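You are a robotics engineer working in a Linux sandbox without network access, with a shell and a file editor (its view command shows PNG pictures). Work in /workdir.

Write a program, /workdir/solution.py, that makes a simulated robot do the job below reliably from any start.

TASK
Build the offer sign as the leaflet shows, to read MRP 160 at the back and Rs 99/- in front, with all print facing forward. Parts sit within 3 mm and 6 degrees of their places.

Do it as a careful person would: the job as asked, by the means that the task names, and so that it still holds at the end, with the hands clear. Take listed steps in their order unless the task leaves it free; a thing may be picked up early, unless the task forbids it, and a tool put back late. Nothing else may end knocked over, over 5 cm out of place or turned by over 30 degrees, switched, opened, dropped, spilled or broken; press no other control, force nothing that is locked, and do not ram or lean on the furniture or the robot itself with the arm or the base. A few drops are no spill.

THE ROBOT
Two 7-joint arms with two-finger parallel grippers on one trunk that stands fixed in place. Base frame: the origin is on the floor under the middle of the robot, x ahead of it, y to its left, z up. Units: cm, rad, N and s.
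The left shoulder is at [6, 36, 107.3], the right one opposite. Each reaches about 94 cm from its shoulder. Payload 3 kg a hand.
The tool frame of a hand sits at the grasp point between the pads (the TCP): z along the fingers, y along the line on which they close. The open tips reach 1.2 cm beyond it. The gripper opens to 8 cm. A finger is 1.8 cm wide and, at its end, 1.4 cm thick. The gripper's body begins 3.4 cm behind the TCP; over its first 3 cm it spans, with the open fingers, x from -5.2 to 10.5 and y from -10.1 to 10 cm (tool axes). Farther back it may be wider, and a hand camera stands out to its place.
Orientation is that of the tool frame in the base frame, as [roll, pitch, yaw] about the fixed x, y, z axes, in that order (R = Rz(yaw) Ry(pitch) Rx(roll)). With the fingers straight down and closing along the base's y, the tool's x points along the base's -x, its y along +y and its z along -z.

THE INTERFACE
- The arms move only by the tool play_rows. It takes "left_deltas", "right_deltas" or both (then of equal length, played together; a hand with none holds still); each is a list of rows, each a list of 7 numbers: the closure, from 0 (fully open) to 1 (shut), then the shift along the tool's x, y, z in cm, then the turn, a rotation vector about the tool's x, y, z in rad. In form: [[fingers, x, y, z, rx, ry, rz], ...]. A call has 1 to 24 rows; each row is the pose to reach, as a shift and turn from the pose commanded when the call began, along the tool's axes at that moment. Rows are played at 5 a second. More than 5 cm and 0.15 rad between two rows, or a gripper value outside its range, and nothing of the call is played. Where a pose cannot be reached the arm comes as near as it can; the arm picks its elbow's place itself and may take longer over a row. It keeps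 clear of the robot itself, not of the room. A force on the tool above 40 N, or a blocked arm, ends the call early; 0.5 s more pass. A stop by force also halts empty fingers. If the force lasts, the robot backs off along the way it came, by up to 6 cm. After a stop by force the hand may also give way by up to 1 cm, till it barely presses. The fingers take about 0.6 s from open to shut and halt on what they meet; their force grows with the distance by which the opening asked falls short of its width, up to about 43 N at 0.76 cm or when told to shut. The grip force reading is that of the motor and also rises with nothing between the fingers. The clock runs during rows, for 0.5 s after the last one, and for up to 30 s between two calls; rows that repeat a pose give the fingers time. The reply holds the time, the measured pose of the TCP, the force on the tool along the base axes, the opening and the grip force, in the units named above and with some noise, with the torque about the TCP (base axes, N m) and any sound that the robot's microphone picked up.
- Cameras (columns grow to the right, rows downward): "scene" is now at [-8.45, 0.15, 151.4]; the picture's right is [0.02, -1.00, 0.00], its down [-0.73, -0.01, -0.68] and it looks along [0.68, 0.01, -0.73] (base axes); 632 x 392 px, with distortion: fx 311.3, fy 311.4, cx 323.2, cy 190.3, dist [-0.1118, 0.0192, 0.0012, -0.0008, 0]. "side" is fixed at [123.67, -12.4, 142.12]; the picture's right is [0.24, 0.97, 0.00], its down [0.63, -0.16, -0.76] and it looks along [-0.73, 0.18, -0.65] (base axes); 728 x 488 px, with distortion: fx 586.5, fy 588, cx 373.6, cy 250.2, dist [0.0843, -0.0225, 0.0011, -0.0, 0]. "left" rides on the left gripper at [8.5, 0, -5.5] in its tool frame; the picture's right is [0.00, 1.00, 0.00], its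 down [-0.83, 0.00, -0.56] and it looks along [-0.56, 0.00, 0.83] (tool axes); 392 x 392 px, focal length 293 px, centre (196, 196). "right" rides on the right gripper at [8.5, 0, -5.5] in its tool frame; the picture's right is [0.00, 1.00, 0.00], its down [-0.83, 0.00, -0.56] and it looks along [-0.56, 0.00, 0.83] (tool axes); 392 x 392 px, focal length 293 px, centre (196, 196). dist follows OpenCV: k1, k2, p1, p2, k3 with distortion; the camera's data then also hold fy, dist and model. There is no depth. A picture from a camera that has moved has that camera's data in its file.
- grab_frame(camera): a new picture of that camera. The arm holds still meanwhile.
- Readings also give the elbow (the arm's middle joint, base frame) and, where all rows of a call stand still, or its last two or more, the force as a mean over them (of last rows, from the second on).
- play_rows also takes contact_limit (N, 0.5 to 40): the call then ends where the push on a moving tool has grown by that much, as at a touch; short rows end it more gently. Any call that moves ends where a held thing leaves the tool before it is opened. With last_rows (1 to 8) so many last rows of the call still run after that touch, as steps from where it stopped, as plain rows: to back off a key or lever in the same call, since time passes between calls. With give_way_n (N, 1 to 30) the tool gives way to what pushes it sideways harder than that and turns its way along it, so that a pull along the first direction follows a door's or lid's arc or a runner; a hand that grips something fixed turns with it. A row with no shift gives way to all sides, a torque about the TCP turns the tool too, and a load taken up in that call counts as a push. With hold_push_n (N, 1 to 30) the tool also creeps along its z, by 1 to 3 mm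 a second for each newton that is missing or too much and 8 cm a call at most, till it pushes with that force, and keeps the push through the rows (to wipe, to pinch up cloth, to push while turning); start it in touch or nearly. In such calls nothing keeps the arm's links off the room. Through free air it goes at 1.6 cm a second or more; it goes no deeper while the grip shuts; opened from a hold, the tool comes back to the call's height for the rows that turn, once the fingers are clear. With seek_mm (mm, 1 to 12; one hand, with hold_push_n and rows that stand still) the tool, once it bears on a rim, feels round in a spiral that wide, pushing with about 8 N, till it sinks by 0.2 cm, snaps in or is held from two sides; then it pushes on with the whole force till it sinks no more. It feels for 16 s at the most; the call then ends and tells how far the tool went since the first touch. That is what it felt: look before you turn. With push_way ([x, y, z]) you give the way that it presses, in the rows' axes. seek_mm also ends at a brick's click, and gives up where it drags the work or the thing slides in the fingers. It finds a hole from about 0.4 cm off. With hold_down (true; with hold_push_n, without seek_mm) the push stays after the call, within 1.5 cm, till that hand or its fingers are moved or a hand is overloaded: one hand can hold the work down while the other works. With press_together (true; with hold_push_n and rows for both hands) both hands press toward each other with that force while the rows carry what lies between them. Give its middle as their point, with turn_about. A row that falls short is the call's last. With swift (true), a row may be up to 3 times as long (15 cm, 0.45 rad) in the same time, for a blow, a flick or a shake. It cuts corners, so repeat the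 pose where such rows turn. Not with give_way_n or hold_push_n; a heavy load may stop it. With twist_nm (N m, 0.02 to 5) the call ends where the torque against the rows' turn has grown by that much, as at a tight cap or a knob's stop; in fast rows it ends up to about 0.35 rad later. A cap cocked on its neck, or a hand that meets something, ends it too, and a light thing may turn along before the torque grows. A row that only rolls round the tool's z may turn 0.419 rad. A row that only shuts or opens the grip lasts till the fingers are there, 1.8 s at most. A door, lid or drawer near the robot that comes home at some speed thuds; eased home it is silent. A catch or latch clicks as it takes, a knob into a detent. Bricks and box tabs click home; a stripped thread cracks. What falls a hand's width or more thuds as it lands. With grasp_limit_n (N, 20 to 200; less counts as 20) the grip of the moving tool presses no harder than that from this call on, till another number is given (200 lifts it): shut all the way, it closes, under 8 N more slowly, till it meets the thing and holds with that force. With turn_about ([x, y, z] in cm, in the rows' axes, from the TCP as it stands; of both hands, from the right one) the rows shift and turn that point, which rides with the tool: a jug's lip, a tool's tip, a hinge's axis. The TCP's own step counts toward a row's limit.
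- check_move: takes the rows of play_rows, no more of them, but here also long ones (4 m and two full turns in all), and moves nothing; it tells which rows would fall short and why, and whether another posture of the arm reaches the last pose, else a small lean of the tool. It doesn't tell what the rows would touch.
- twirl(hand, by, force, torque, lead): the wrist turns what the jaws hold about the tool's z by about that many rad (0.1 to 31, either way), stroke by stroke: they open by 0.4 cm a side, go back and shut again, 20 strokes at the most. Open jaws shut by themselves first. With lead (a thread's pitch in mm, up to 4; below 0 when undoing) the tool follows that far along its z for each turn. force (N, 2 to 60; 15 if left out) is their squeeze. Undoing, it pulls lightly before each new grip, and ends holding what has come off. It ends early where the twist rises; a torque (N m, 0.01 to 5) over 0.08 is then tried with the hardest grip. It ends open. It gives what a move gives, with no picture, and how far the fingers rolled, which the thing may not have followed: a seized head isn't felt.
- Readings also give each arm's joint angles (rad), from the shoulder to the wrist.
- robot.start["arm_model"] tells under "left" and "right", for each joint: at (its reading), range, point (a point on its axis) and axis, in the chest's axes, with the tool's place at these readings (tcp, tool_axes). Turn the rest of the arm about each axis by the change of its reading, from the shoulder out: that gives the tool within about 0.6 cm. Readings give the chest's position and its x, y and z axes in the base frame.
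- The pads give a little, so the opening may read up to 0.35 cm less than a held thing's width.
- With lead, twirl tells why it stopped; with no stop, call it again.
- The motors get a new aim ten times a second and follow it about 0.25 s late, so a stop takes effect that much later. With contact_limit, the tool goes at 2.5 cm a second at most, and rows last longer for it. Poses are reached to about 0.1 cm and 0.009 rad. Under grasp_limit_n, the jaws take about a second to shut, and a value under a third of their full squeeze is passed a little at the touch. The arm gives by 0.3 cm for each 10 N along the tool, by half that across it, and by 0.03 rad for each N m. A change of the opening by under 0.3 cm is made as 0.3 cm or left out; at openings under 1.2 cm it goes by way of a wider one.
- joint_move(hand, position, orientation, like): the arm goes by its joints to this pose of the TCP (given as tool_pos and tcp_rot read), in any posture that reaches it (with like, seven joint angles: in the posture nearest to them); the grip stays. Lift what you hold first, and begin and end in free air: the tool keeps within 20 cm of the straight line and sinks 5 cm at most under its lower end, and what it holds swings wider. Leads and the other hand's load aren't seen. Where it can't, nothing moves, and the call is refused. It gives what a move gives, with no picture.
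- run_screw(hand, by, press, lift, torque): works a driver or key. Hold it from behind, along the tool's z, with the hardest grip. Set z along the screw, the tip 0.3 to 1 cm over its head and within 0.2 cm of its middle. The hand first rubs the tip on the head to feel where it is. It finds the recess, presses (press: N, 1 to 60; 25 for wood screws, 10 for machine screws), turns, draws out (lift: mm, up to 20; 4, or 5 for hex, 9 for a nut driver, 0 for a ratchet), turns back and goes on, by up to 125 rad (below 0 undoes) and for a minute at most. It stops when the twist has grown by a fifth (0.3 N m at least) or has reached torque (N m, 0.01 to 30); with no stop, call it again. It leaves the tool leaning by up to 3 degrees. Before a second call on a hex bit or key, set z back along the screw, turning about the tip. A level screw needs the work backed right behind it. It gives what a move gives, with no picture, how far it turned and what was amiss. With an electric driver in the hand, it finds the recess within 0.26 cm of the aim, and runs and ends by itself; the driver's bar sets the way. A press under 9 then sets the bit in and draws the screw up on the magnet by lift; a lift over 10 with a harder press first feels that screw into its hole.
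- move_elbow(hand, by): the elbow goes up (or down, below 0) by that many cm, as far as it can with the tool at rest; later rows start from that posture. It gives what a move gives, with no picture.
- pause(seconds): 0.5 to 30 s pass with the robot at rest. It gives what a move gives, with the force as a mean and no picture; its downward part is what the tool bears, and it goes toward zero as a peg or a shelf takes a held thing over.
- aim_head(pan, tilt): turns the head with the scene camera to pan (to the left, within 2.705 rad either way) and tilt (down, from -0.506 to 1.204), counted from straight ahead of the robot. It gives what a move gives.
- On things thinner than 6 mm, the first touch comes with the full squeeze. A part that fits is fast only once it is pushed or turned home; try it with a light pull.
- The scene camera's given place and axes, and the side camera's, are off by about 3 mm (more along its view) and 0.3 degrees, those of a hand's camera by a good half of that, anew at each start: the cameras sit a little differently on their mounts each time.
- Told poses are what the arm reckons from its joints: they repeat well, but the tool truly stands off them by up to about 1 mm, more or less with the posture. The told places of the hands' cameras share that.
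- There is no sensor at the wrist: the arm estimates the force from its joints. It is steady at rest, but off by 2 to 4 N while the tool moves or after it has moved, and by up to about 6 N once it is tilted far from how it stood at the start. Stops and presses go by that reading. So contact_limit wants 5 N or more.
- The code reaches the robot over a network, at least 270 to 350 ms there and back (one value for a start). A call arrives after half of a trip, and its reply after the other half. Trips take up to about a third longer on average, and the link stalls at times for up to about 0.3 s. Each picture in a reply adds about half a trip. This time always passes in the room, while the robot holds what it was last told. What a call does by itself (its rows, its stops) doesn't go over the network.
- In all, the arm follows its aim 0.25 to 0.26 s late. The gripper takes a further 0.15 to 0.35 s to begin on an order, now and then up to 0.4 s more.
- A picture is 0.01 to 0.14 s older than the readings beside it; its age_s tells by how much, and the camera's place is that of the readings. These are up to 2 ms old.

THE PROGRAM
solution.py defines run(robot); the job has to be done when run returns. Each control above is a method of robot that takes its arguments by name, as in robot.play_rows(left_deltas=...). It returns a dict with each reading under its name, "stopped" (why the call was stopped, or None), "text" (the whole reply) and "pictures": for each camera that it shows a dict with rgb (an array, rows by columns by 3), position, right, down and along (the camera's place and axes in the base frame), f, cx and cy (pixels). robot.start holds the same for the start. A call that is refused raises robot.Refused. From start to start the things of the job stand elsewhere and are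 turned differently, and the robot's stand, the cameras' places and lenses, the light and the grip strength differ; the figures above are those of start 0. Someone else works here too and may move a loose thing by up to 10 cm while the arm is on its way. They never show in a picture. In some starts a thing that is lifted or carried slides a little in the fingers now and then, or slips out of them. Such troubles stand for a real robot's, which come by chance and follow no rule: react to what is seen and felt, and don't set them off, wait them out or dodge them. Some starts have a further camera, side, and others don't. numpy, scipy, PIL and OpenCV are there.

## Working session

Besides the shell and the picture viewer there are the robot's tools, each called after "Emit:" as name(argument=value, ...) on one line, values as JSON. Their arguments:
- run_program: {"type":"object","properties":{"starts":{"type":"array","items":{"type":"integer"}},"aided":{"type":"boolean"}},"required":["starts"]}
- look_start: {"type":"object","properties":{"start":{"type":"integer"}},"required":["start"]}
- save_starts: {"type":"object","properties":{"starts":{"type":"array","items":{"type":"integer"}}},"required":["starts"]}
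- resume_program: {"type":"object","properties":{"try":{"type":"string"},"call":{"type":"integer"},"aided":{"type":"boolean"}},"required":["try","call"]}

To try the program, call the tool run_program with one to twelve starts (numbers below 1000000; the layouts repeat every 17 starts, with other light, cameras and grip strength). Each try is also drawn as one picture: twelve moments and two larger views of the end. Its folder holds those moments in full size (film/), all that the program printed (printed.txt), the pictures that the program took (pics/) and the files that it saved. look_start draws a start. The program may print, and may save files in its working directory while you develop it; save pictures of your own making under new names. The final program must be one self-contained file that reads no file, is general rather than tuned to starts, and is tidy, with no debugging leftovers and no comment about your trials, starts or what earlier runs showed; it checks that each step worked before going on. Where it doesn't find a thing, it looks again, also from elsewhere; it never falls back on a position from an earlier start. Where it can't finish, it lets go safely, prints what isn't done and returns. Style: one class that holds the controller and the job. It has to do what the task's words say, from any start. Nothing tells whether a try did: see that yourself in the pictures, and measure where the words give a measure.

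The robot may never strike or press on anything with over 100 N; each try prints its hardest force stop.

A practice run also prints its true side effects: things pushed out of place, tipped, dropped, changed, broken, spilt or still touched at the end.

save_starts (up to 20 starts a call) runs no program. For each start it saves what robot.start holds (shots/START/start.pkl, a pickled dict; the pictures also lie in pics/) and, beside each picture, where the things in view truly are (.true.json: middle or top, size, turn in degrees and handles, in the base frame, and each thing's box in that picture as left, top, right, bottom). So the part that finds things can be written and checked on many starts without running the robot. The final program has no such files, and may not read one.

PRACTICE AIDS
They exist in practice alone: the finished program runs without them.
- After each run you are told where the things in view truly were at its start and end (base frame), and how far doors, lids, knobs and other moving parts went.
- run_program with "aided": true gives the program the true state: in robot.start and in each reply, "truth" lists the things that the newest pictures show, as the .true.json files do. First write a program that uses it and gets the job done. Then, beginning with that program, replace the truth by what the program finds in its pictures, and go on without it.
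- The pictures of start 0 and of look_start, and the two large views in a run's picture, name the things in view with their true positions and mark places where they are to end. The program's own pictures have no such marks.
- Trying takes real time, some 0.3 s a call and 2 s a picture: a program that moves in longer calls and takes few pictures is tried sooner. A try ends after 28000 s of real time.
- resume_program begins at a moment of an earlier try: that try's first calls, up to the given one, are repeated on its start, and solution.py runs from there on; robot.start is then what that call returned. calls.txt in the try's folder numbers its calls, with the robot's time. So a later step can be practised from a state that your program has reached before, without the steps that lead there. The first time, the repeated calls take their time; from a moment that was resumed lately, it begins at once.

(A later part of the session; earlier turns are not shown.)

```bash
cd /workdir && cat src/e_job.py && cat mk.sh build.py ed.py
```

```text
LINES = ((("MRP", "red"), ("1", "white"), ("6", "white"), ("0", "white")),
         (("Rs", "green"), ("9", "yellow"), ("9", "yellow"), ("/-", "yellow")))
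PARKS = {"left": pointing((61, 35, 124), np.pi / 2), "right": pointing((34, -40, 112), np.pi)}
# Places of a hand's camera that together cover the work area from all sides: x, y, z and azimuth in degrees.
VIEWS = {"right": ((28, -6, 110, 0), (52, -10, 110, 0), (74, -22, 110, 90), (84, -8, 110, 180), (56, -14, 110, 180),
                   (38, -24, 110, 90)),
         "left": ((40, 20, 112, -90), (58, 14, 112, 180), (88, 14, 112, 180), (76, 24, 112, -90), (62, 12, 112, 0))}
LEFT_LIMIT = span((-50, 49, 0), (150, 80, 200))
OFFSETS = ((0, 0, 0), (-2, 2, -3), (2, -2, -3), (-2, -2, 2), (2, 2, -5))
# The hand's height over its work, the opening of fingers that push, and a height above all loose things.
HOVER, SHUT, CLEAR = 6.0, 0.3, 11.0


def leaflet_steps():
    """The places on the base in the leaflet's order, each with the depth to which its part goes in."""
    steps = [("block", colour, label, (x, y, top + 1.1), 1.2)
             for (y, top), line in zip(ROWS, LINES) for x, (label, colour) in zip(COLUMNS, line)]
    steps += [("post", "grey", "post", (x, HOLE_Y, 4.65), 3.0) for x in HOLES_X]
    steps += [("header", "green", "BLEACH", (0, HOLE_Y, 10.7), 1.8)]
    return [slot_of(*step) for step in steps]


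def slot_of(kind, colour, label, place, depth, owner=None):
    return SimpleNamespace(kind=kind, colour=colour, label=label, pose=frame(place), depth=depth, owner=owner, part=None)


def holes_of(holder):
    return [slot_of("post", "grey", "post", (0, y, 3.85), 2.4, holder) for y in (-2.4, 2.4)] if holder else []


def home_of(slot):
    return slot.owner.pose @ slot.pose


def name_of(item):
    return f"{item.colour} block {item.label or ''}".strip() if item.kind == "block" else item.kind


def cheapest(moves):
    return min(filter(None, moves), key=lambda move: move.cost, default=None)


def over_goal(move):
    """Where a part is brought before it is lowered."""
    return shifted(move.goal, ((move.slot.depth if move.slot else 0.0) + 2.2) * UP)


def lean_cost(poses):
    return (np.arccos(np.clip(-poses[..., 2, 2], -1, 1)) / 0.35) ** 2


class SignBuilder:
    """Finds the parts with the hands' cameras and builds the sign. Any setback raises RuntimeError."""

    def __init__(self, robot):
        self.robot, self.state = robot, robot.start
        self.models = {hand: self.arm_model(hand) for hand in HANDS}
        self.mounts = {hand: np.eye(4) for hand in HANDS}
        self.mismatches = {hand: [] for hand in HANDS}
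        self.closure = {hand: 0.0 for hand in HANDS}
        self.aims = {hand: self.tool(hand) for hand in HANDS}
        self.hand, self.held, self.moves = None, None, 0
        self.table = self.base = self.leaflet = self.holder = self.overview = None
        self.inside = self.bare = self.ceiling = None
        self.parts, self.slots, self.failed, self.stands, self.shifted = [], leaflet_steps(), [], {}, set()
        self.stock = Counter((slot.kind, slot.colour, slot.label) for slot in self.slots)

    # Readings and the model of the arms

    def arm_model(self, hand):
        data = self.state["arm_model"][hand]
        axes = Rotation.from_matrix(np.array(data["tool_axes"]).T).as_rotvec()
        return SimpleNamespace(chest=np.array(self.state["chest position"]), points=np.array(data["point"]),
                               axes=unit(np.array(data["axis"])), at=np.array(data["at"]),
                               limits=np.array(data["range"]), tool=frame(data["tcp"], axes))

    def tool(self, hand):
        turn = Rotation.from_euler("xyz", self.state[hand + "_tcp_rot"]).as_rotvec()
        return frame(self.state[hand + "_tool_pos"], turn)

    def opening(self, hand):
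        return self.state[hand + "_opening"]

    def things(self):
        return [item for item in (self.base, self.leaflet, self.holder) if item] + self.parts

    def boxes_but(self, *left_out):
        return boxes_of(item for item in self.things() if not any(item is other for other in left_out))

    def room(self, hand):
        """What is in a hand's way besides the things: the table, the wall and the parked arm."""
        other = HANDS[1 - HANDS.index(hand)]
        model = self.models[other]
        if not hasattr(model, "parked"):
            links = link_points(model, postures(model, PARKS[other][None])[0])[0]
            model.parked = ([(PARKS[other] @ pose, half + 1.5) for pose, half in HAND_BOXES + finger_boxes(8.0)]
                            + [(frame(link), np.full(3, LINK_RADIUS + 1.5)) for link in links])
        return [LEFT_LIMIT, *model.parked] + ([self.table_box()] if self.table else [])

    def table_box(self):
        return span((10, -80, self.table - 20), (150, 80, self.table))

    def reach_cost(self, hand, poses, fixed, margin):
        """Strain of the arm at each pose; infinite where it cannot get there with its links clear."""
        joints, strain = postures(self.models[hand], poses, margin)
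        links = link_points(self.models[hand], joints)
        clear = point_gaps(links, fixed).min((1, 2)) > LINK_RADIUS + 3 * margin
        swing = links[:, 0, 1] + 18 * np.abs(np.sin(joints[:, 1]))
        return joints, np.where(clear, strain + 0.3 * np.maximum(swing - 43, 0), np.inf)

    def pose_cost(self, hand, poses, opening, boxes, least, rise=HOVER):
        """Cost of standing at each pose after coming straight down; infinite where the hand has no room."""
        fixed = boxes + self.room(hand)
        gaps = np.minimum(swept_gaps(poses, finger_boxes(opening), fixed), swept_gaps(poses, HAND_BOXES, fixed) - 0.1)
        costs, roomy = np.full(len(poses), np.inf), gaps > least
        if roomy.any():
            above = poses[roomy]
            above[:, 2, 3] += rise
            strain = self.reach_cost(hand, np.concatenate([poses[roomy], above]), fixed, 0.18)[1]
            costs[roomy] = strain.reshape(2, -1).max(0) + 2 * np.maximum(0.8 - gaps[roomy], 0)
        return costs

    # Moving

    def play(self, hand, poses, **options):
        """Go through the poses; returns whether the arm was stopped on the way."""
        while poses:
            origin, rows = inverse(self.aims[hand]), []
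            for pose in poses[:24]:
                turn = turn_of(origin @ pose)
                if rows and length(turn) > 2.0:
                    break
                rows.append([self.closure[hand], *(origin @ pose)[:3, 3].tolist(), *turn.tolist()])
            aim, poses = poses[len(rows) - 1], poses[len(rows):]
            self.state = self.robot.play_rows(**{hand + "_deltas": rows}, **options)
            trace("play", hand, len(rows), options, self.state)
            here, stopped = self.tool(hand), self.state["stopped"]
            distance, angle = apart(aim, here)
            self.aims[hand] = here if stopped or distance > 0.25 or angle > 0.02 else blend(aim, here, 0.25)
            if self.held and ("left the tool" in str(stopped) or self.opening(hand) < self.held.width - 0.9):
                self.held = None
                raise RuntimeError("the part slipped out of the fingers")
            if stopped:
                return True
        return False

    def follow(self, hand, poses, **options):
        """Go through the poses in free air."""
        if self.play(hand, poses, **options):
            raise RuntimeError(f"the {hand} arm was stopped: {self.state['stopped']}")
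        distance, angle = apart(self.tool(hand), poses[-1])
        if distance > 1.0 or angle > 0.06:
            raise RuntimeError(f"the {hand} arm fell short of its aim")

    def line(self, hand, goal, step=3.0, **options):
        self.follow(hand, straight(self.aims[hand], goal, step), **options)

    def rise(self, hand, height, step=1.0):
        if height > 0:
            self.line(hand, shifted(self.aims[hand], height * UP), step)

    def touch(self, hand, goal, step, force):
        """Go towards the goal till the hand meets something; returns how far above the goal it ended."""
        self.play(hand, straight(self.aims[hand], goal, step), contact_limit=force)
        return self.tool(hand)[2, 3] - goal[2, 3]

    def set_opening(self, hand, opening):
        self.closure[hand] = float(np.clip(1 - opening / 8, 0, 1))
        self.play(hand, [self.aims[hand]] * 3)

    def narrow(self, hand, opening):
        """Close the fingers slowly, so that they shove a part along and do not flick it."""
        rows = [[1 - step / 8, 0, 0, 0, 0, 0, 0] for step in np.arange(self.opening(hand) - 0.35, opening, -0.35).tolist()]
        if rows:
            self.state = self.robot.play_rows(**{hand + "_deltas": rows})

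    def routes(self, start, goal, step, floor):
        """Ways to the goal as (straight up, across, straight down), the low and short ones above the floor first."""
        change = (lean_and_yaw(goal)[1] - lean_and_yaw(start)[1] + np.pi) % (2 * np.pi) - np.pi
        heights = min(start[2, 3], goal[2, 3]) + np.array([0, 2, 4, 6, 9, 12, 16, 21, 27])
        for detour, height in itertools.product((False, True), sorted(heights, key=lambda height: height < floor)):
            first, last = (shifted(pose, max(height - pose[2, 3], 0) * UP) for pose in (start, goal))
            for turn in (change, change - np.sign(change) * 2 * np.pi):
                across = sweep(first, last, turn, step)
                if detour:
                    middle = pointing((55, 0, across[len(across) // 2][2, 3]), lean_and_yaw(first)[1] + turn / 2)
                    across = sweep(first, middle, turn / 2, step) + sweep(middle, last, turn / 2, step)
                yield [straight(start, first, step), across, straight(last, goal, step)]

    def route(self, hand, start, goal, opening, held=None):
        """The first way to the goal that the arm can take with room to spare, or None."""
        moving, fixed = HAND_BOXES + finger_boxes(opening), self.boxes_but(held and held.part) + self.room(hand)
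        if held:
            sagged = shifted(held.pose, -0.8 * start[2, :3])
            moving = moving + boxes_of(altered(held.part, pose=pose) for pose in (held.pose, sagged))
        ends = swept_gaps(np.array([start, goal]), moving, fixed)
        step, floor = (3.0, 0.0) if held else (4.5, (self.table or 0.0) + CLEAR)
        for up, across, down in self.routes(start, goal, step, floor):
            level = [up[-1], *across]
            level += [blend(one, two, share) for one, two in zip(level, across) for share in (1 / 3, 2 / 3)]
            if (swept_gaps(np.array(level), moving, fixed).min() < (1.1 if held else 1.5)
                    or swept_gaps(np.array(up), moving, fixed).min() < min(ends[0] - 0.15, 0.3)
                    or swept_gaps(np.array(down), moving, fixed).min() < min(ends[1] - 0.15, 0.3)):
                continue
            poses = up + across + down
            joints, strain = self.reach_cost(hand, np.array([start, *poses]), fixed, 0.0)
            if np.isfinite(strain[len(up) + 2:]).all() and np.abs(np.diff(joints, axis=0)).max() < 0.7:
                return [pose for pose, before in zip(poses, [start] + poses) if max(apart(pose, before)) > 1e-6] or [goal]
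        return None

    def way_to(self, hand, goal, opening):
        """The route of a hand from where it stands, or will stand once it is its turn."""
        start = self.aims[hand] if hand == self.hand else PARKS[hand]
        return self.route(hand, start, goal, max(opening, self.opening(hand)), self.held)

    def travel(self, hand, goal, opening=None):
        """Bring a hand to a pose, clear of everything and with the other arm parked; it comes down with care."""
        if self.hand not in (None, hand):
            self.travel(self.hand, PARKS[self.hand])
        self.hand = hand
        self.unwind(hand)
        poses = self.way_to(hand, goal, opening or 0.0)
        if poses is None:
            raise RuntimeError(f"no clear way for the {hand} arm")
        if opening:
            self.closure[hand] = float(1 - opening / 8)
        descent = [pose for pose, before in zip(poses[1:], poses) if length((pose - before)[:2, 3]) < 1e-6
                   and pose[2, 3] < min(before[2, 3], (self.table or 0.0) + CLEAR)]
        poses = poses[:len(poses) - len(descent)]
        for stretch in np.array_split(np.array(poses), len(poses) // 11 + 1):
            self.raise_elbow(hand)
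            self.follow(hand, list(stretch))
        if descent:
            self.follow(hand, descent, contact_limit=10)

    def raise_elbow(self, hand):
        """The elbow drifts sideways as the hand turns; bring it back up, where the plans assume it."""
        joints = self.state[hand + "_joint angles"]
        if abs(joints[2] * np.sin(joints[1])) > 0.2:
            self.state = self.robot.move_elbow(hand=hand, by=10)
            trace("play", hand, 0, "elbow", self.state)

    def unwind(self, hand):
        """Bring an empty arm that has wound itself into another posture back to the one that the plans assume."""
        joints, model, here = np.array(self.state[hand + "_joint angles"]), self.models[hand], self.tool(hand)
        if self.held or np.abs(joints - postures(model, here[None])[0]).max() < 1.2:
            return
        self.rise(hand, (self.table or 80) + 32 - here[2, 3], 4.5)
        goal = shifted(PARKS[hand], self.tool(hand)[:3, 3] - PARKS[hand][:3, 3])
        self.state = self.robot.joint_move(hand=hand, position=goal[:3, 3].tolist(),
                                           orientation=Rotation.from_matrix(goal[:3, :3]).as_euler("xyz").tolist(),
                                           like=postures(model, goal[None])[0][0].tolist())
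        self.aims[hand] = self.tool(hand)
        trace("joint_move", hand, 0, {}, self.state)

    def park_both(self):
        for hand in HANDS:
            self.rise(hand, 112 - self.tool(hand)[2, 3], 4.5)
            here = self.aims[hand]
            turn = (lean_and_yaw(PARKS[hand])[1] - lean_and_yaw(here)[1] + np.pi) % (2 * np.pi) - np.pi
            self.follow(hand, sweep(here, PARKS[hand], turn, 4.5))

    # Looking

    def look(self, camera):
        """A new picture. That of a hand also holds the tool's pose, in the same frame as the arm's readings."""
        reply = self.robot.grab_frame(camera=camera)
        picture = picture_of(reply["pictures"][camera], camera)
        if camera not in HANDS:
            return keep(picture, reply, self)
        self.mismatches[camera].append(carry(self.tool(camera), CAMERA_PLACE) - picture.pose[:3, 3])
        pose = shifted(picture.pose, np.mean(self.mismatches[camera], 0))
        tool = pose @ inverse(CAMERA_MOUNT)
        fingers = [(tool @ box, half) for box, half in finger_boxes(self.opening(camera))]
        return keep(altered(without(picture, fingers, 0.1), pose=pose @ self.mounts[camera], tool=tool, fingers=fingers), reply, self)

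    def look_around(self, offset):
        """Pictures of the work area from all sides, from places shifted by the offset."""
        pictures = []
        for hand in sorted(VIEWS, key=lambda side: side != (self.hand or "right")):
            for *eye, azimuth in VIEWS[hand]:
                goal = viewing(np.add(eye, offset), np.radians(azimuth), np.radians(65))
                if self.view_from(hand, goal):
                    pictures.append(self.look(hand))
        return pictures

    def view_from(self, hand, goal, opening=8.0):
        """Go to a place to look from, if there is a way to it."""
        if self.way_to(hand, goal, opening) is None:
            return False
        self.travel(hand, goal, opening)
        return True

    def survey(self, offset):
        """Look at the work area from all sides: check what is known, and search for what is missing."""
        if self.overview is None:
            self.park_both()
            self.state = self.robot.aim_head(pan=0.12, tilt=0.85)
            self.overview = self.look("scene")
        pictures = self.look_around(offset)
        if self.ceiling is None:
            self.find_all(pictures)
        else:
            self.locate_base(pictures)
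            self.map_table(pictures)
            self.check_parts(pictures)
            self.find_missing(pictures)
        for part in self.parts:
            for picture in pictures:
                self.read(part, picture)
        self.read_closely()
        self.take_stock()
        trace("survey", self)

    def find_all(self, pictures):
        """Find the table and all that stands on it, and fit the cameras' mounts to that."""
        self.table, self.parts = table_height(pictures), []
        self.base = self.leaflet = self.holder = None
        self.locate_base(pictures)
        self.refine_cameras([self.base], pictures)
        self.map_table(pictures)
        for kind, colour in sorted(LABELS, key=lambda sort: sort[0] != "header"):
            self.parts += find_parts(pictures, kind, colour, STANDING, [self.table], beside_wood(self.bare), self.things())
        self.locate_holder(pictures)
        self.parts += find_in(pictures, "post", "grey", holes_of(self.holder), self.things())
        fixed = [item for item in self.things() if item is not self.leaflet]
        self.refine_cameras(fixed, pictures, self.feel_table())
        self.ceiling = fall_map(self.inside, self.bare, fixed)

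    def map_table(self, pictures):
        pictures, others = pictures + [self.overview], self.boxes_but(self.leaflet)
        self.inside, self.bare = table_maps(pictures, self.table)
        self.leaflet = find_leaflet(pictures, self.table, self.inside, self.bare, others, self.leaflet)
        if not self.leaflet:
            raise RuntimeError("the leaflet is not to be seen")

    def feel_table(self):
        """How far the table lies above where it seems, by a light touch: sight alone leaves a few mm open."""
        hand, boxes = self.hand, self.boxes_but()
        goals = [pointing((*goal[:2, 3], self.table + 0.4), yaw_of(goal))
                 for goal in self.free_goals(thing("block", self.base.pose), np.eye(4), boxes)]
        costs = self.pose_cost(hand, np.array([shifted(goal, 2.0 * UP) for goal in goals]), 2.0, boxes, 1.0) if goals else []
        for index in np.argsort(costs, kind="stable")[:40:8]:
            goal = goals[index]
            if (np.isfinite(costs[index]) and swept_gaps(goal[None], HAND_BOXES, boxes)[0] > 0.3
                    and self.view_from(hand, shifted(goal, CLEAR * UP), 2.0)):
                self.pose_in(self.look(hand), self.base)
                self.line(hand, shifted(goal, 2.0 * UP), contact_limit=8)
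                rise = self.touch(hand, goal, 0.15, 7) - 0.8
                met = self.state["stopped"]
                trace("felt", rise, str(met)[:20], self.state[hand + "_wrist_force"])
                self.rise(hand, HOVER, 3.0)
                return rise if met and abs(rise) < 0.75 else None
        return None

    def refine_cameras(self, things, pictures, rise=None):
        corrections, rise = calibrate(things, pictures, rise)
        self.mounts = {hand: self.mounts[hand] @ corrections[hand] for hand in HANDS}
        self.table += rise

    def move_base(self, pose):
        """Note where the base stands now, and with it all that sits in it."""
        self.base.pose = upright(*pose[:2, 3], self.table + 2.9, yaw_of(pose))
        for slot in self.slots:
            slot.owner = self.base
            if slot.part:
                slot.part.pose = home_of(slot)

    def locate_base(self, pictures):
        base = find_base(pictures, self.table, boxes_of(slot.part for slot in self.slots if slot.part), self.base)
        if base is None:
            raise RuntimeError("the base is not to be seen")
        self.table = self.table if self.base else base.pose[2, 3] - 2.9
        self.base = base
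        self.move_base(base.pose)

    def locate_holder(self, pictures):
        if self.holder and self.stays(self.holder, pictures):
            return
        others = [item for item in self.things() if item is not self.holder]
        tops = find_parts(pictures, "post", "grey", STANDING, [self.table + 0.6], self.bare > 0, others)
        self.holder = find_holder(pictures, tops[:4], self.table, boxes_of(others)) or self.holder

    def stays(self, item, pictures):
        """Whether the pictures show a thing about where it was; if so, its pose is fitted to them."""
        seen, others = altered(item), self.boxes_but(item)
        quality = align(seen, pictures, others, leeway(item))
        trace("confirm", seen, quality, item.pose)
        if quality < 0.7 or item.colour and not coloured(seen, pictures, others):
            return False
        item.pose = seen.pose
        return True

    def pose_in(self, picture, item, place=(0.0, 0.0, 0.0)):
        """The pose of the base or the holder, as the picture shows it around a place on it; it must not have moved."""
        seen, boxes = altered(item), self.boxes_but(item, self.held and self.held.part)
        if self.held:
            boxes += boxes_of([altered(self.held.part, pose=picture.tool @ self.held.pose)])
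        shown, pivot = in_sight(seen, [picture], boxes), frame(carry(seen.pose, np.multiply(place, (1, 1, 0))))
        if shown < 20:
            return seen.pose
        quality = align(seen, [picture], boxes, (0.12, 0.12, 0.04, 0.001, 0.001, 0.008), pivot)
        trace("base", seen, quality, item.pose)
        if quality < (0.52 if shown > 45 else 0.4):
            raise RuntimeError(f"the {item.kind} is not where it should be")
        return seen.pose

    def check_parts(self, pictures):
        """Forget the parts that are no longer where they were."""
        kept = [part for part in self.loose() if self.stays(part, pictures)]
        for slot in self.slots[::-1]:
            bears_header = slot.kind == "post" and self.slots[-1].part
            if slot.part and not bears_header and not self.sits(slot, slot.part, pictures, self.base.pose):
                slot.part = None
        self.parts = kept + [slot.part for slot in self.slots if slot.part]
        self.locate_holder(pictures)

    def find_missing(self, pictures):
        """Search for the parts that are not accounted for, wherever they may have been put or come to rest."""
        missing = self.stock - Counter((part.kind, part.colour, part.label) for part in self.parts)
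        floors = [self.table + 2.9 + top for top in (-2.9, *(top for _, top in ROWS))]
        ceiling = np.maximum(self.ceiling, fall_map(self.inside, 0 * self.bare, [self.base]))
        for (kind, colour), count in Counter(sort[:2] for sort in sorted(missing.elements(), key=str)[::-1]).items():
            places = [slot for slot in self.slots + holes_of(self.holder) if slot.kind == kind and not slot.part]
            for find, *where in ((find_in, places), (find_flat, floors, ceiling), (find_tumbled, floors, ceiling)):
                found = find(pictures, kind, colour, *where, self.things())[:count] if count else []
                self.parts, count = self.parts + found, count - len(found)

    def take_stock(self):
        """Note which parts there are, which are in their places and where the others stand."""
        self.stock |= Counter((part.kind, part.colour, part.label) for part in self.parts if part.label)
        for part in self.loose():
            for slot in self.slots:
                distance, angle = apart(part.pose, home_of(slot))
                if not slot.part and part.label == slot.label and distance < 0.35 and angle < 0.08:
                    slot.part = part
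        for item in self.spares():
            if item.pose[2, 2] > 0.99 and name_of(item) not in self.shifted:
                self.stands[name_of(item)] = item.pose
        if not all(slot.part for slot in self.slots if slot.kind == "post"):
            self.slots[-1].part = None

    def read(self, part, picture):
        """Add what a picture shows of a part's print. Once that is sure, name the part and turn its frame to it."""
        if part.label:
            return
        fits, clarity = print_evidence(part, picture, self.boxes_but(part))
        worth = np.minimum(clarity / 6, 1)[:, None] ** 2
        part.evidence = part.evidence + worth * (-np.log(1 - np.clip(fits, 0, 0.97) ** 2) - 0.3)
        second, best = np.sort(part.evidence.ravel())[-2:]
        if best > (0.7 if part.kind == "block" else 0.25) and best - second > 0.25:
            turn, index = np.unravel_index(part.evidence.argmax(), part.evidence.shape)
            part.pose, part.label = part.pose @ HALF_TURNS[turn], LABELS[part.kind, part.colour][index]

    def loose(self):
        return [part for part in self.parts if not any(slot.part is part for slot in self.slots)]

    def spares(self):
        """The movable things that are no part of the sign."""
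        return [item for item in (self.holder, *self.parts) if item and self.is_spare(item)]

    def read_closely(self):
        """Look at unread parts from nearby."""
        eyes = []
        for _ in range(24):
            unread = [part for part in self.parts if not part.label and sum(owner is part for owner, _ in eyes) < 4]
            views = [(*view, part) for part in unread
                     for view in self.reading_views(part, [eye for owner, eye in eyes if owner is part])]
            for _, hand, goal, part in sorted(views, key=lambda view: -view[0])[:12]:
                if self.view_from(hand, goal):
                    break
            else:
                return
            eyes.append((part, carry(goal, CAMERA_PLACE)))
            picture = self.look(hand)
            self.pose_in(picture, self.base)
            for other in unread:
                seen = altered(other)
                if align(seen, [picture], self.boxes_but(other), leeway(other)) > 0.5:
                    other.pose = seen.pose
                    self.read(other, picture)

    def reading_views(self, part, used):
        """Good places to see the face that may bear the print, as (merit, hand, tool pose)."""
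        half, others, views = part.shape.half, self.boxes_but(part), []
        for turn, index in ((HALF_TURNS[0], [0, 2]), (HALF_TURNS[3], [1, 3])):
            pose, hope = part.pose @ turn, np.clip(part.evidence[index].max(), -0.6, 0.1)
            face = carry(pose, [(x * half[0], -half[1], z * half[2]) for x in (-0.6, 0.6) for z in (-0.35, 0.2, 0.75)])
            for azimuth, rise, distance in itertools.product(np.radians(np.arange(0, 360, 20)),
                                                             np.radians((35, 45, 55, 65, 75)), (14, 18, 23)):
                way = np.array([-np.cos(azimuth) * np.cos(rise), -np.sin(azimuth) * np.cos(rise), np.sin(rise)])
                eye, frontal = face.mean(0) + distance * way, -way @ pose[:3, 1]
                if frontal < 0.25 or any(length(eye - other) < 6 for other in used):
                    continue
                shown = 1 - hidden(eye, face, others, 0.2).mean()
                merit = min(293 * frontal / distance, 10) * shown ** 3 * np.exp(4 * hope) - distance / 100
                views += [(merit, viewing(eye, azimuth, rise + tip)) for tip in (0.2, -0.1) if merit > 1]
        result = []
        for hand in HANDS if views else ():
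            costs = self.pose_cost(hand, np.array([pose for _, pose in views]), 8.0, self.boxes_but(), 1.6)
            ranked = [(merit - cost - 3 * (hand != self.hand) - 0.03 * apart(pose, self.tool(hand))[0], hand, pose)
                      for (merit, pose), cost in zip(views, costs) if np.isfinite(cost)]
            result += sorted(ranked, key=lambda view: -view[0])[:3]
        return result

    def sits(self, slot, part, pictures, owner):
        """Whether the pictures show the part home in its place, given the pose of the thing that has the place."""
        seen = altered(part, pose=owner @ slot.pose)
        turn = 0.001 if part.kind == "post" else 0.015
        quality = align(seen, pictures, self.boxes_but(part), (0.08, 0.08, 0.4, 0.015, 0.015, turn))
        if len(pictures) > 2 and (quality < 0.65 or not coloured(seen, pictures, self.boxes_but(part))):
            return False
        distance, angle = apart(seen.pose, owner @ slot.pose)
        trace("sits", seen, quality, owner @ slot.pose)
        return quality > 0.45 and distance < 0.35 and angle < 0.08

#!/bin/bash
# mk.sh DROPS KINDS CHANCE SKIP : dev solution with injected drops
python build.py sol && sed -i "s/^DROPS = 0/DROPS = ${1:-0}/; s/^DROP_KINDS = .*/DROP_KINDS = '${2:-block post header}'.split()/; s/^DROP_CHANCE = .*/DROP_CHANCE = ${3:-0.3}/; s/^SKIP = 0/SKIP = ${4:-0}/; s/^MOVED = .*/MOVED = '${5:-}'/" solution.py
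import glob,sys
src=''.join(open(f).read() for f in sorted(glob.glob('/workdir/src/*.py')))
open('/workdir/lib.py','w').write(src)
if 'sol' in sys.argv: open('/workdir/solution.py','w').write(src)
def sub(path, old, new, count=1):
    s=open(path).read(); assert s.count(old)>=1, (path, old); open(path,'w').write(s.replace(old,new) if count==0 else s.replace(old,new,count))
def between(path, a, b, new):
    s=open(path).read(); i=s.index(a); j=s.index(b,i) if b else len(s); open(path,'w').write(s[:i]+new+s[j:])
A,S,V,D,J,P,H=['src/'+n+'.py' for n in 'a_geom b_shapes c_vision d_arm e_job f_plan g_hand'.split()]
```

```bash
cd /workdir && cat src/f_plan.py src/z_dev.py
```

```text
    # Planning

    def holds(self, part, boxes, skews=SQUARE):
        """The grasps that have room, cheapest first."""
        grasps, own, result = grasps_of(part, skews), boxes_of([part]), []
        for room in {grasp.room for grasp in grasps}:
            some = [grasp for grasp in grasps if grasp.room == room]
            poses = part.pose @ np.array([grasp.approach for grasp in some])
            swung = poses @ np.linalg.inv([grasp.grasp for grasp in some])
            fits = ((swept_gaps(poses, HAND_BOXES, own) > 0.3) & (swept_gaps(poses, finger_boxes(room + 1.0), own) > 0.1)
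                    & (swept_gaps(swung, part.shape.boxes, boxes) > min(gap_between(own, boxes), 0) - 0.2))
            some, poses = list(itertools.compress(some, fits)), poses[fits]
            for hand in HANDS if some else ():
                costs = self.pose_cost(hand, poses, room + 0.5, boxes, 0.1) + 0.4 * (hand != self.hand)
                for other, pose in self.failed:
                    costs += 2 * (other == hand) * (length((poses - pose)[:, :3].reshape(-1, 12)) < 0.8)
                result += [altered(grasp, part=part, hand=hand, slot=None, cost=grasp.cost + cost)
                           for grasp, cost in zip(some, costs) if np.isfinite(cost)]
        return sorted(result, key=lambda hold: hold.cost)

    def pair(self, holds, goals, boxes, least, count, shorts=(0.0,)):
        """Moves that set a held part down at one of the goals, or short of it, cheapest first."""
        moves = []
        for hand, width in {(hold.hand, hold.width) for hold in holds} if goals else ():
            some = [hold for hold in holds if (hold.hand, hold.width) == (hand, width)]
            poses = goals[0] @ np.array([hold.grasp for hold in some])
            costs = np.array([hold.cost for hold in some]) + lean_cost(poses)
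            costs += 10 * np.maximum(poses[:, 2, :3] @ CAMERA_AXIS + 0.4, 0)
            gaps = swept_gaps(poses, HAND_BOXES + finger_boxes(width), [self.table_box()]) + max(shorts)
            costs[(gaps < 0.3) | (np.abs(poses[:, 2, 1]) > 0.4)] = np.inf
            options = [(some[index], costs[index] + short, goal, short) for index in np.argsort(costs)[:count]
                       if np.isfinite(costs[index]) for goal in goals for short in shorts]
            if not options:
                continue
            poses = np.array([shifted(goal, short * UP) @ hold.grasp for hold, _, goal, short in options])
            extra = self.pose_cost(hand, poses, width + 0.45, boxes, least)
            moves += [altered(hold, cost=cost + more, goal=goal)
                      for (hold, cost, goal, _), more in zip(options, extra) if np.isfinite(more)]
        return sorted(moves, key=lambda move: move.cost)

    def seatings(self, holds, slot, boxes):
        """Moves of a part straight into its place, cheapest first."""
        home = home_of(slot)
        if slot.kind == "post":
            goals = [home @ frame(turn=yaw * UP) for yaw in np.radians(np.arange(0, 360, 15))]
            moves = [move for turn in HALF_TURNS[:2]
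                     for move in self.pair(holds, [goal @ turn for goal in goals], boxes, 0.1, 12, (0.0, 1.2))]
        else:
            moves = self.pair(holds, [home], boxes, 0.0, 40, (0.0, 0.3, 0.6) if slot.kind == "block" else (0.0,))
        return sorted((altered(move, slot=slot) for move in moves), key=lambda move: move.cost)

    def workable(self, move):
        """Whether the arm finds its way to the part, and with the part to the goal."""
        start = self.aims[move.hand] if self.held else move.part.pose @ move.approach
        if not self.held and not self.way_to(move.hand, shifted(start, HOVER * UP), move.room + 0.5):
            return False
        held = SimpleNamespace(part=move.part, pose=inverse(move.grasp))
        return bool(self.route(move.hand, start, over_goal(move) @ move.grasp, move.width, held))

    def first_workable(self, moves):
        return next(filter(self.workable, moves[:4] + moves[4::len(moves) // 8 + 1]), None)

    def free_goals(self, part, rest, boxes):
        """Poses in this attitude on the bare table with room all round, near the part and the base.

        Poses in which the part has already been found to be of no use are left out."""
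        half = np.abs(rest[:3, :3]) @ part.shape.half
        spots = np.array(list(itertools.product(np.arange(30, 85, 3.0), np.arange(-24, 34, 3.0),
                                                [self.table + half[2]])))
        spots = spots[(map_value(self.bare, spots) > 2.5) & (map_value(self.inside, spots) > 4.0)]
        room = np.minimum(point_gaps(spots, boxes).min(1), map_value(self.inside, spots))
        costs = (0.03 * length(spots - part.pose[:3, 3]) + 0.03 * length(spots - self.base.pose[:3, 3])
                 + 0.5 * np.maximum(7 - room, 0))
        footprint, goals = np.array(list(itertools.product((-1, -0.5, 0, 0.5, 1), (-1, 1), [0]))) * half, []
        for spot in spots[np.argsort(costs)]:
            poses = np.array([upright(*spot, yaw) for yaw in yaw_of(self.base.pose) + np.radians(np.arange(0, 360, 30))])
            gaps = swept_gaps(poses @ rest, part.shape.boxes, boxes, 3.0)
            goals += [pose @ rest for pose, gap in zip(poses, gaps)
                      if gap > 2.8 and map_value(self.bare, carry(pose, footprint)).min() > 1.2
                      and not any(is_near(pose @ rest, other, 4.0, 0.3) for other in part.left)]
            if len(goals) > 300:
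                break
        return goals

    def set_downs(self, holds, rests, boxes, later=()):
        """Moves to free spots on the table in one of these attitudes, cheapest first."""
        moves = []
        for rest in rests if holds else ():
            goals, height = self.free_goals(holds[0].part, rest, boxes + list(later)), np.abs(rest[2, :3]) @ holds[0].part.shape.half
            moves += self.pair(holds, goals, boxes, 0.3, 8, (0.0, 0.5) if height < 2 else (0.0,))
        return sorted(moves, key=lambda move: move.cost)

    def staging(self, holds, rests, later, onward):
        """A move to a free spot among the later boxes from which one of the onward moves can be made, or None."""
        best, tried = None, []
        for move in self.set_downs(holds, rests, self.boxes_but(holds[0].part), later) if holds else ():
            if len(tried) >= 24 or (best and move.cost + 1.0 > best.cost):
                break
            if sum(apart(move.goal, goal)[1] < 0.1 for goal in tried) >= 2 or any(goal is move.goal for goal in tried):
                continue
            tried.append(move.goal)
            for second in onward(self.holds(altered(move.part, pose=move.goal), later), later)[:1]:
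                whole = altered(move, cost=move.cost + second.cost + 2)
                if cheapest([best, whole]) is whole and self.workable(whole):
                    best = whole
        return best

    def best_move(self, holds, slot):
        """The best move with one of these grasps of a part: into its place, or to a spot on the way there."""
        if not holds:
            return None
        boxes = self.boxes_but(holds[0].part)
        direct = self.first_workable(self.seatings(holds, slot, boxes))
        if slot.kind == "post" or direct and direct.cost < 9:
            return direct
        return cheapest([direct, self.staging(holds, STANDING, boxes, lambda some, later: self.seatings(some, slot, later))])

    def uprights(self, holds, boxes):
        """Moves that leave a part upright: a post in the holder, any other on the table."""
        if not holds or holds[0].part.kind != "post":
            return self.set_downs(holds, STANDING, boxes)
        holes = [hole for hole in holes_of(self.holder)
                 if point_gaps(home_of(hole)[:3, 3], boxes).min() > 0.5]
        return sorted((move for hole in holes for move in self.seatings(holds, hole, boxes)), key=lambda move: move.cost)

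    def aside(self, holds):
        """A move that sets a part down in the open: upright, or else so that the next move brings it nearer to that."""
        if not holds:
            return None
        part = holds[0].part
        boxes = self.boxes_but(part)
        lying, inverted = (LYING[:2], []) if part.kind == "post" else (LYING, RESTS[-1:])
        return (self.first_workable(self.uprights(holds, boxes))
                or cheapest(self.staging(holds, [rest], boxes, self.uprights) for rest in lying)
                or self.first_workable(self.set_downs(holds, lying, boxes))
                or self.staging(holds, inverted, boxes, lambda some, later: self.set_downs(some, lying, later))
                or self.first_workable(self.set_downs(holds, inverted, boxes)))

    def slides(self, part):
        """Moves that slide a lying part along with the finger tips, cheapest first."""
        boxes, moves = self.boxes_but(part), []
        least = min(gap_between(boxes_of([part]), boxes), 0.0) - 0.25
        for (poses, way, bearing), hand in itertools.product(slides_of(part), HANDS):
            costs = self.pose_cost(hand, poses, SHUT, boxes, 0.1)
            for distance in np.arange(1.5, 20, 1.5):
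                goal = shifted(part.pose, distance * way)
                costs = np.maximum(costs, self.pose_cost(hand, frame(distance * way) @ poses, SHUT, boxes, 0.1))
                best, corners = np.argmin(costs + lean_cost(poses)), carry(goal, CORNERS * part.shape.half)
                if (np.isinf(costs[best]) or swept_gaps(goal[None], part.shape.boxes, boxes)[0] < least
                        or map_value(self.inside, corners).min() < 3 or not map_value(self.ceiling, corners).all()):
                    break
                moves.append(SimpleNamespace(part=part, hand=hand, approach=inverse(part.pose) @ poses[best],
                                             grasp=None, bearing=bearing, goal=goal, slot=None,
                                             cost=costs[best] + lean_cost(poses[best]) + 0.3 * distance))
        return sorted(moves, key=lambda move: move.cost)

    def sliding_out(self, part):
        """A slide that brings a shut-in part to where it can be taken with room to spare, or None."""
        roomy = [(pose, half + (0.5, 0.5, 0.0)) for pose, half in self.boxes_but(part)]
        moves = self.slides(part) if np.abs(part.pose[2, :3]).max() > 0.995 else []
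        for skews, move in itertools.product((SQUARE, SKEWED), moves[::len(moves) // 30 + 1]):
            holds = self.holds(altered(part, pose=move.goal), roomy, skews)
            if (len(holds) > 3 and self.way_to(move.hand, shifted(part.pose @ move.approach, HOVER * UP), SHUT)
                    and any(self.way_to(hold.hand, shifted(move.goal @ hold.approach, HOVER * UP), hold.room + 0.5)
                            for hold in holds[:4])):
                return move
        return None

    def making_room(self, part):
        """A move that takes a neighbour out of a shut-in part's way, the sign's own parts first; or None."""
        own, around = boxes_of([part]), [(part.pose, part.shape.half + 9.0)]
        near = [other for other in self.loose() if other is not part and other.kind != "post"]
        if self.holder and gap_between(boxes_of([self.holder]), boxes_of(self.parts)) > -0.3:
            near.append(self.holder)
        for other in sorted(near, key=lambda other: gap_between(boxes_of([other]), own) + 10 * self.is_spare(other)):
            if gap_between(boxes_of([other]), own) < (5 if self.is_spare(other) else 8):
                boxes = self.boxes_but(other)
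                move = self.first_workable(self.set_downs(self.holds(other, boxes), STANDING, boxes, around))
                if move:
                    return move
        return None

    def is_spare(self, item):
        return not any(slot.label == item.label for slot in self.slots)

    def next_move(self, slot):
        """The next move towards filling this place; parts that lie on the base go first."""
        strays = [part for part in self.loose() if part.pose[2, 3] > self.table + 2.6
                  and gap_between(boxes_of([part]), boxes_of([self.base])) < 0.3]
        parts = (strays or [part for part in self.loose() if part.label == slot.label]
                 or [part for part in self.loose() if not part.label and part.colour == slot.colour])
        if not parts:
            raise RuntimeError(f"the {name_of(slot)} is not to be seen")
        for skews in (SQUARE, SKEWED):
            holds = [self.holds(part, self.boxes_but(part), skews) for part in parts]
            move = (cheapest(self.best_move(some, slot) for some, part in zip(holds, parts) if part.label == slot.label)
                    or cheapest(self.aside(some) for some, part in zip(holds, parts) if not self.stands_free(part)))
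            if move:
                return move
        move = cheapest(map(self.sliding_out, parts)) or cheapest(map(self.making_room, parts))
        if move is None:
            raise RuntimeError(f"no way to take hold of the {name_of(parts[0])}")
        return move

    def stands_free(self, part):
        """Whether a part is read and stands upright where it was laid out, so that setting it aside gains nothing."""
        return bool(part.label) and part.pose[2, 2] > 0.99 and part.pose[2, 3] < self.table + part.shape.half[2] + 1

    def boxes_at(self, slot, part):
        """What will stand around when this part's turn comes."""
        things, gone = [], [part]
        for earlier in self.slots[:[other is slot for other in self.slots].index(True)]:
            fitting = [other for other in self.loose() if other.label == earlier.label
                       and not any(other is one for one in gone)]
            if not earlier.part:
                gone += fitting[:1]
                things.append(thing(earlier.kind, home_of(earlier)))
        return self.boxes_but(*gone) + boxes_of(things)

    def early_move(self):
        """A move for a part that the growing sign would shut in, or None."""
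        for slot in [slot for slot in self.slots if not slot.part and slot.kind != "post"][1:]:
            for part in [part for part in self.loose() if part.label == slot.label and self.stands_free(part)]:
                later = self.boxes_at(slot, part)
                holds = self.holds(part, later)
                if not holds or holds[0].cost > 7:
                    move = self.staging(self.holds(part, self.boxes_but(part)), STANDING, later,
                                        lambda some, boxes: self.seatings(some, slot, boxes))
                    if move and (not holds or move.cost < holds[0].cost + 6):
                        return move
        return None



import pickle, time, traceback
DEV = SimpleNamespace(truth={}, log=None, t=0, meta=[], B=None, n=0)
NAMES = {'1': 'one', '6': 'six', '0': 'zero', '8': 'eight', '9': 'nine', '5': 'five', '/-': 'stroke', 'MRP': 'red', 'Rs': 'green word', 'BLEACH': 'header', 'post': 'sign post'}


def say(*args):
    if DEV.log:
        print('%6.1f' % DEV.t, *args, file=DEV.log, flush=True)


def fmt(v, n=2):
    return '[' + ' '.join('%.*f' % (n, x) for x in np.ravel(v)) + ']'


def versus(item):
    name = NAMES.get(item.label) or {'base': 'sign base', 'holder': 'holder', 'leaflet': 'leaflet'}.get(item.kind) or item.colour
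    ts = [t for t in DEV.truth if name in t['name'] and (item.kind != 'post' or 'holder' not in t['name'])]
    if not ts:
        return ''
    t = min(ts, key=lambda t: length(np.array(t['centre']) - item.pose[:3, 3]))
    return 'err %s yaw %.1f tilt %.1f/%s' % (fmt(item.pose[:3, 3] - t['centre']), (np.degrees(yaw_of(item.pose)) - t['yaw'] + 180) % 360 - 180, np.degrees(np.arccos(np.clip(item.pose[2, 2], -1, 1))), t['tilt'])


def change(a, b):
    return fmt(a[:3, 3] - b[:3, 3]) + fmt(np.degrees(turn_of(a @ inverse(b))), 1)


def trace(kind, *a):
    if not DEV.log:
        return
    if kind in ('play', 'joint_move'):
        hand, n, options, st = a
        DEV.t = st['t']
        say('  .', kind, hand[0], n, options or '', fmt(st[hand + '_tool_pos']), 'o%.2f g%.0f' % (st[hand + '_opening'], st[hand + '_grasp_force']), 'F' + fmt(st[hand + '_wrist_force'], 0), 'q' + fmt(st[hand + '_joint angles'], 1), 'e%.0f' % st[hand + '_elbow'][1], (st['stopped'] or '')[:70], st.get('heard') or '')
    elif kind == 'candidate':
        say('  . cand', a[0].kind, a[0].colour, fmt(a[0].pose[:3, 3], 1), 's%.2f q%.2f' % a[1:3])
    elif kind in ('confirm', 'hold', 'base', 'sits'):
        say(' ', kind, a[0].label or '', 'q' + fmt(a[1] if np.size(a[1]) < 4 else [a[1][0], max(a[1]), len(a[1])]), 'moved', change(a[0].pose, a[2]), versus(a[0]))
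    elif kind == 'survey':
        B = a[0]
        say('SURVEY table %.2f' % B.table, *(h + change(B.mounts[h], np.eye(4)) for h in HANDS))
        for item in B.things():
            say('   ', item.kind, item.colour or '', item.label, fmt(item.pose[:3, 3], 1), versus(item))
            if item.pose[2, 2] < .99 or not item.label and item.colour: say('ODD', item.kind, item.colour, item.label, fmt(item.pose[:3, 3], 1), 'up' + fmt(item.pose[2, :3]), versus(item).split('yaw')[0])
        for t in DEV.truth:
            if t['tilt'] > 5 and 'leaflet' not in t['name'] and not any(length(i.pose[:3, 3] - t['centre']) < 0.3 for i in B.parts): say('TRUE', t['name'], t['centre'], t['tilt'])
    elif kind == 'move':
        m = a[0]
        if m.grasp is None:
            return say('MOVE SLIDE', m.part.label, m.hand, fmt(m.goal[:3, 3] - m.part.pose[:3, 3], 1), m.bearing, 'cost %.1f' % m.cost)
        say('MOVE', m.part.label, m.hand, 'to slot' if m.slot else 'to table ' + fmt(m.goal[:3, 3], 1), 'w%.1f/%.1f cost %.1f' % (m.width, getattr(m, 'room', 0), m.cost), 'lean %.0f->%.0f' % tuple(np.degrees(np.arccos(np.clip(-(p @ m.grasp)[2, 2], -1, 1))) for p in (m.part.pose, m.goal)))
    elif kind == 'setback':
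        say('SETBACK', a[0], '<-', '/'.join(f.name for f in traceback.extract_tb(a[0].__traceback__)[2:] if f.name not in ('carry_out', 'follow', 'play')))
        snapshot()
    else:
        say(' ', kind, *(fmt(x) if not isinstance(x, str) else x for x in a))


def keep(picture, reply, builder):
    if reply.get('truth'):
        names = {t['name'] for t in reply['truth']}
        DEV.truth = reply['truth'] + [t for t in DEV.truth if t['name'] not in names]
    data = {k: v for k, v in reply['pictures'][picture.camera].items() if k != 'rgb'}
    held = builder.held and (builder.held.part.kind, builder.held.part.colour, builder.held.pose)
    DEV.meta.append(dict(data, camera=picture.camera, pose=picture.pose, fingers=picture.fingers, truth=reply.get('truth'), held=held, t=DEV.t,
                         tool=picture.tool if picture.camera in HANDS else None, told=builder.tool(picture.camera) if picture.camera in HANDS else None,
                         things=[(i.kind, i.colour, i.label, i.pose) for i in builder.things()]))
    say('  . picture', len(DEV.meta) - 1)
    return picture


def snapshot():
    pickle.dump(DEV.meta, open('meta.pkl', 'wb'))


DROPS = 0
DROP_KINDS = ('block', 'post', 'header')
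DROP_CHANCE = 0.3
SKIP = 0
MOVED = ''


class Clumsy(SignBuilder):
    left = None

    fooled = False

    def survey(self, offset):
        super().survey(offset)
        if MOVED and not self.fooled:
            self.fooled, random = True, np.random.default_rng(int(1000 * abs(self.robot.start['right_tool_pos'][0] + self.robot.start['left_tool_pos'][1])))
            kind = random.choice(MOVED.split())
            items = [item for item in self.things() if item.kind == kind or kind == 'holder' and item.kind == 'post']
            items = [items[random.integers(len(items))]] if kind == 'block' else items
            for _ in range(300):
                angle, centre = random.uniform(0, 7), frame(items[0].pose[:3, 3])
                change = frame(random.uniform(3, 10) * np.array([np.cos(angle), np.sin(angle), 0])) @ centre @ frame(turn=random.normal() * 0.1 * UP) @ inverse(centre)
                boxes = [(change @ pose, half) for pose, half in boxes_of(items)]
                if gap_between(boxes, self.boxes_but(*items)) > 1 and min(map_value(self.inside, carry(pose, CORNERS * half)).min() for pose, half in boxes) > 1:
                    for item in items:
                        item.pose = change @ item.pose
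                    say('DROP moved', kind, items[0].label, fmt((change @ centre - centre)[:3, 3], 1))
                    break

    def put(self, move):
        if self.left is None:
            self.left, self.random = DROPS, np.random.default_rng(int(1000 * abs(self.robot.start['right_tool_pos'][0] + self.robot.start['left_tool_pos'][1])))
        if self.left and move.part.kind in DROP_KINDS and self.random.random() < DROP_CHANCE:
            poses = self.way_to(move.hand, over_goal(move) @ inverse(self.held.pose), 0.0)
            if poses:
                self.left -= 1
                self.follow(move.hand, poses[:1 + int(self.random.random() * len(poses))])
                say('DROP', move.part.label, fmt((self.tool(move.hand) @ self.held.pose)[:3, 3], 1))
                held, self.held = self.held, None
                self.set_opening(move.hand, held.width + 0.5)
                self.held = held
                self.set_opening(move.hand, 0.0)
        super().put(move)


def run(robot):
    DEV.log = open('log.txt', 'w')
    DEV.B = Clumsy(robot)
    DEV.B.slots = DEV.B.slots[SKIP:]
    try:
        DEV.B.build()
    finally:
        snapshot()
        say('END')
```

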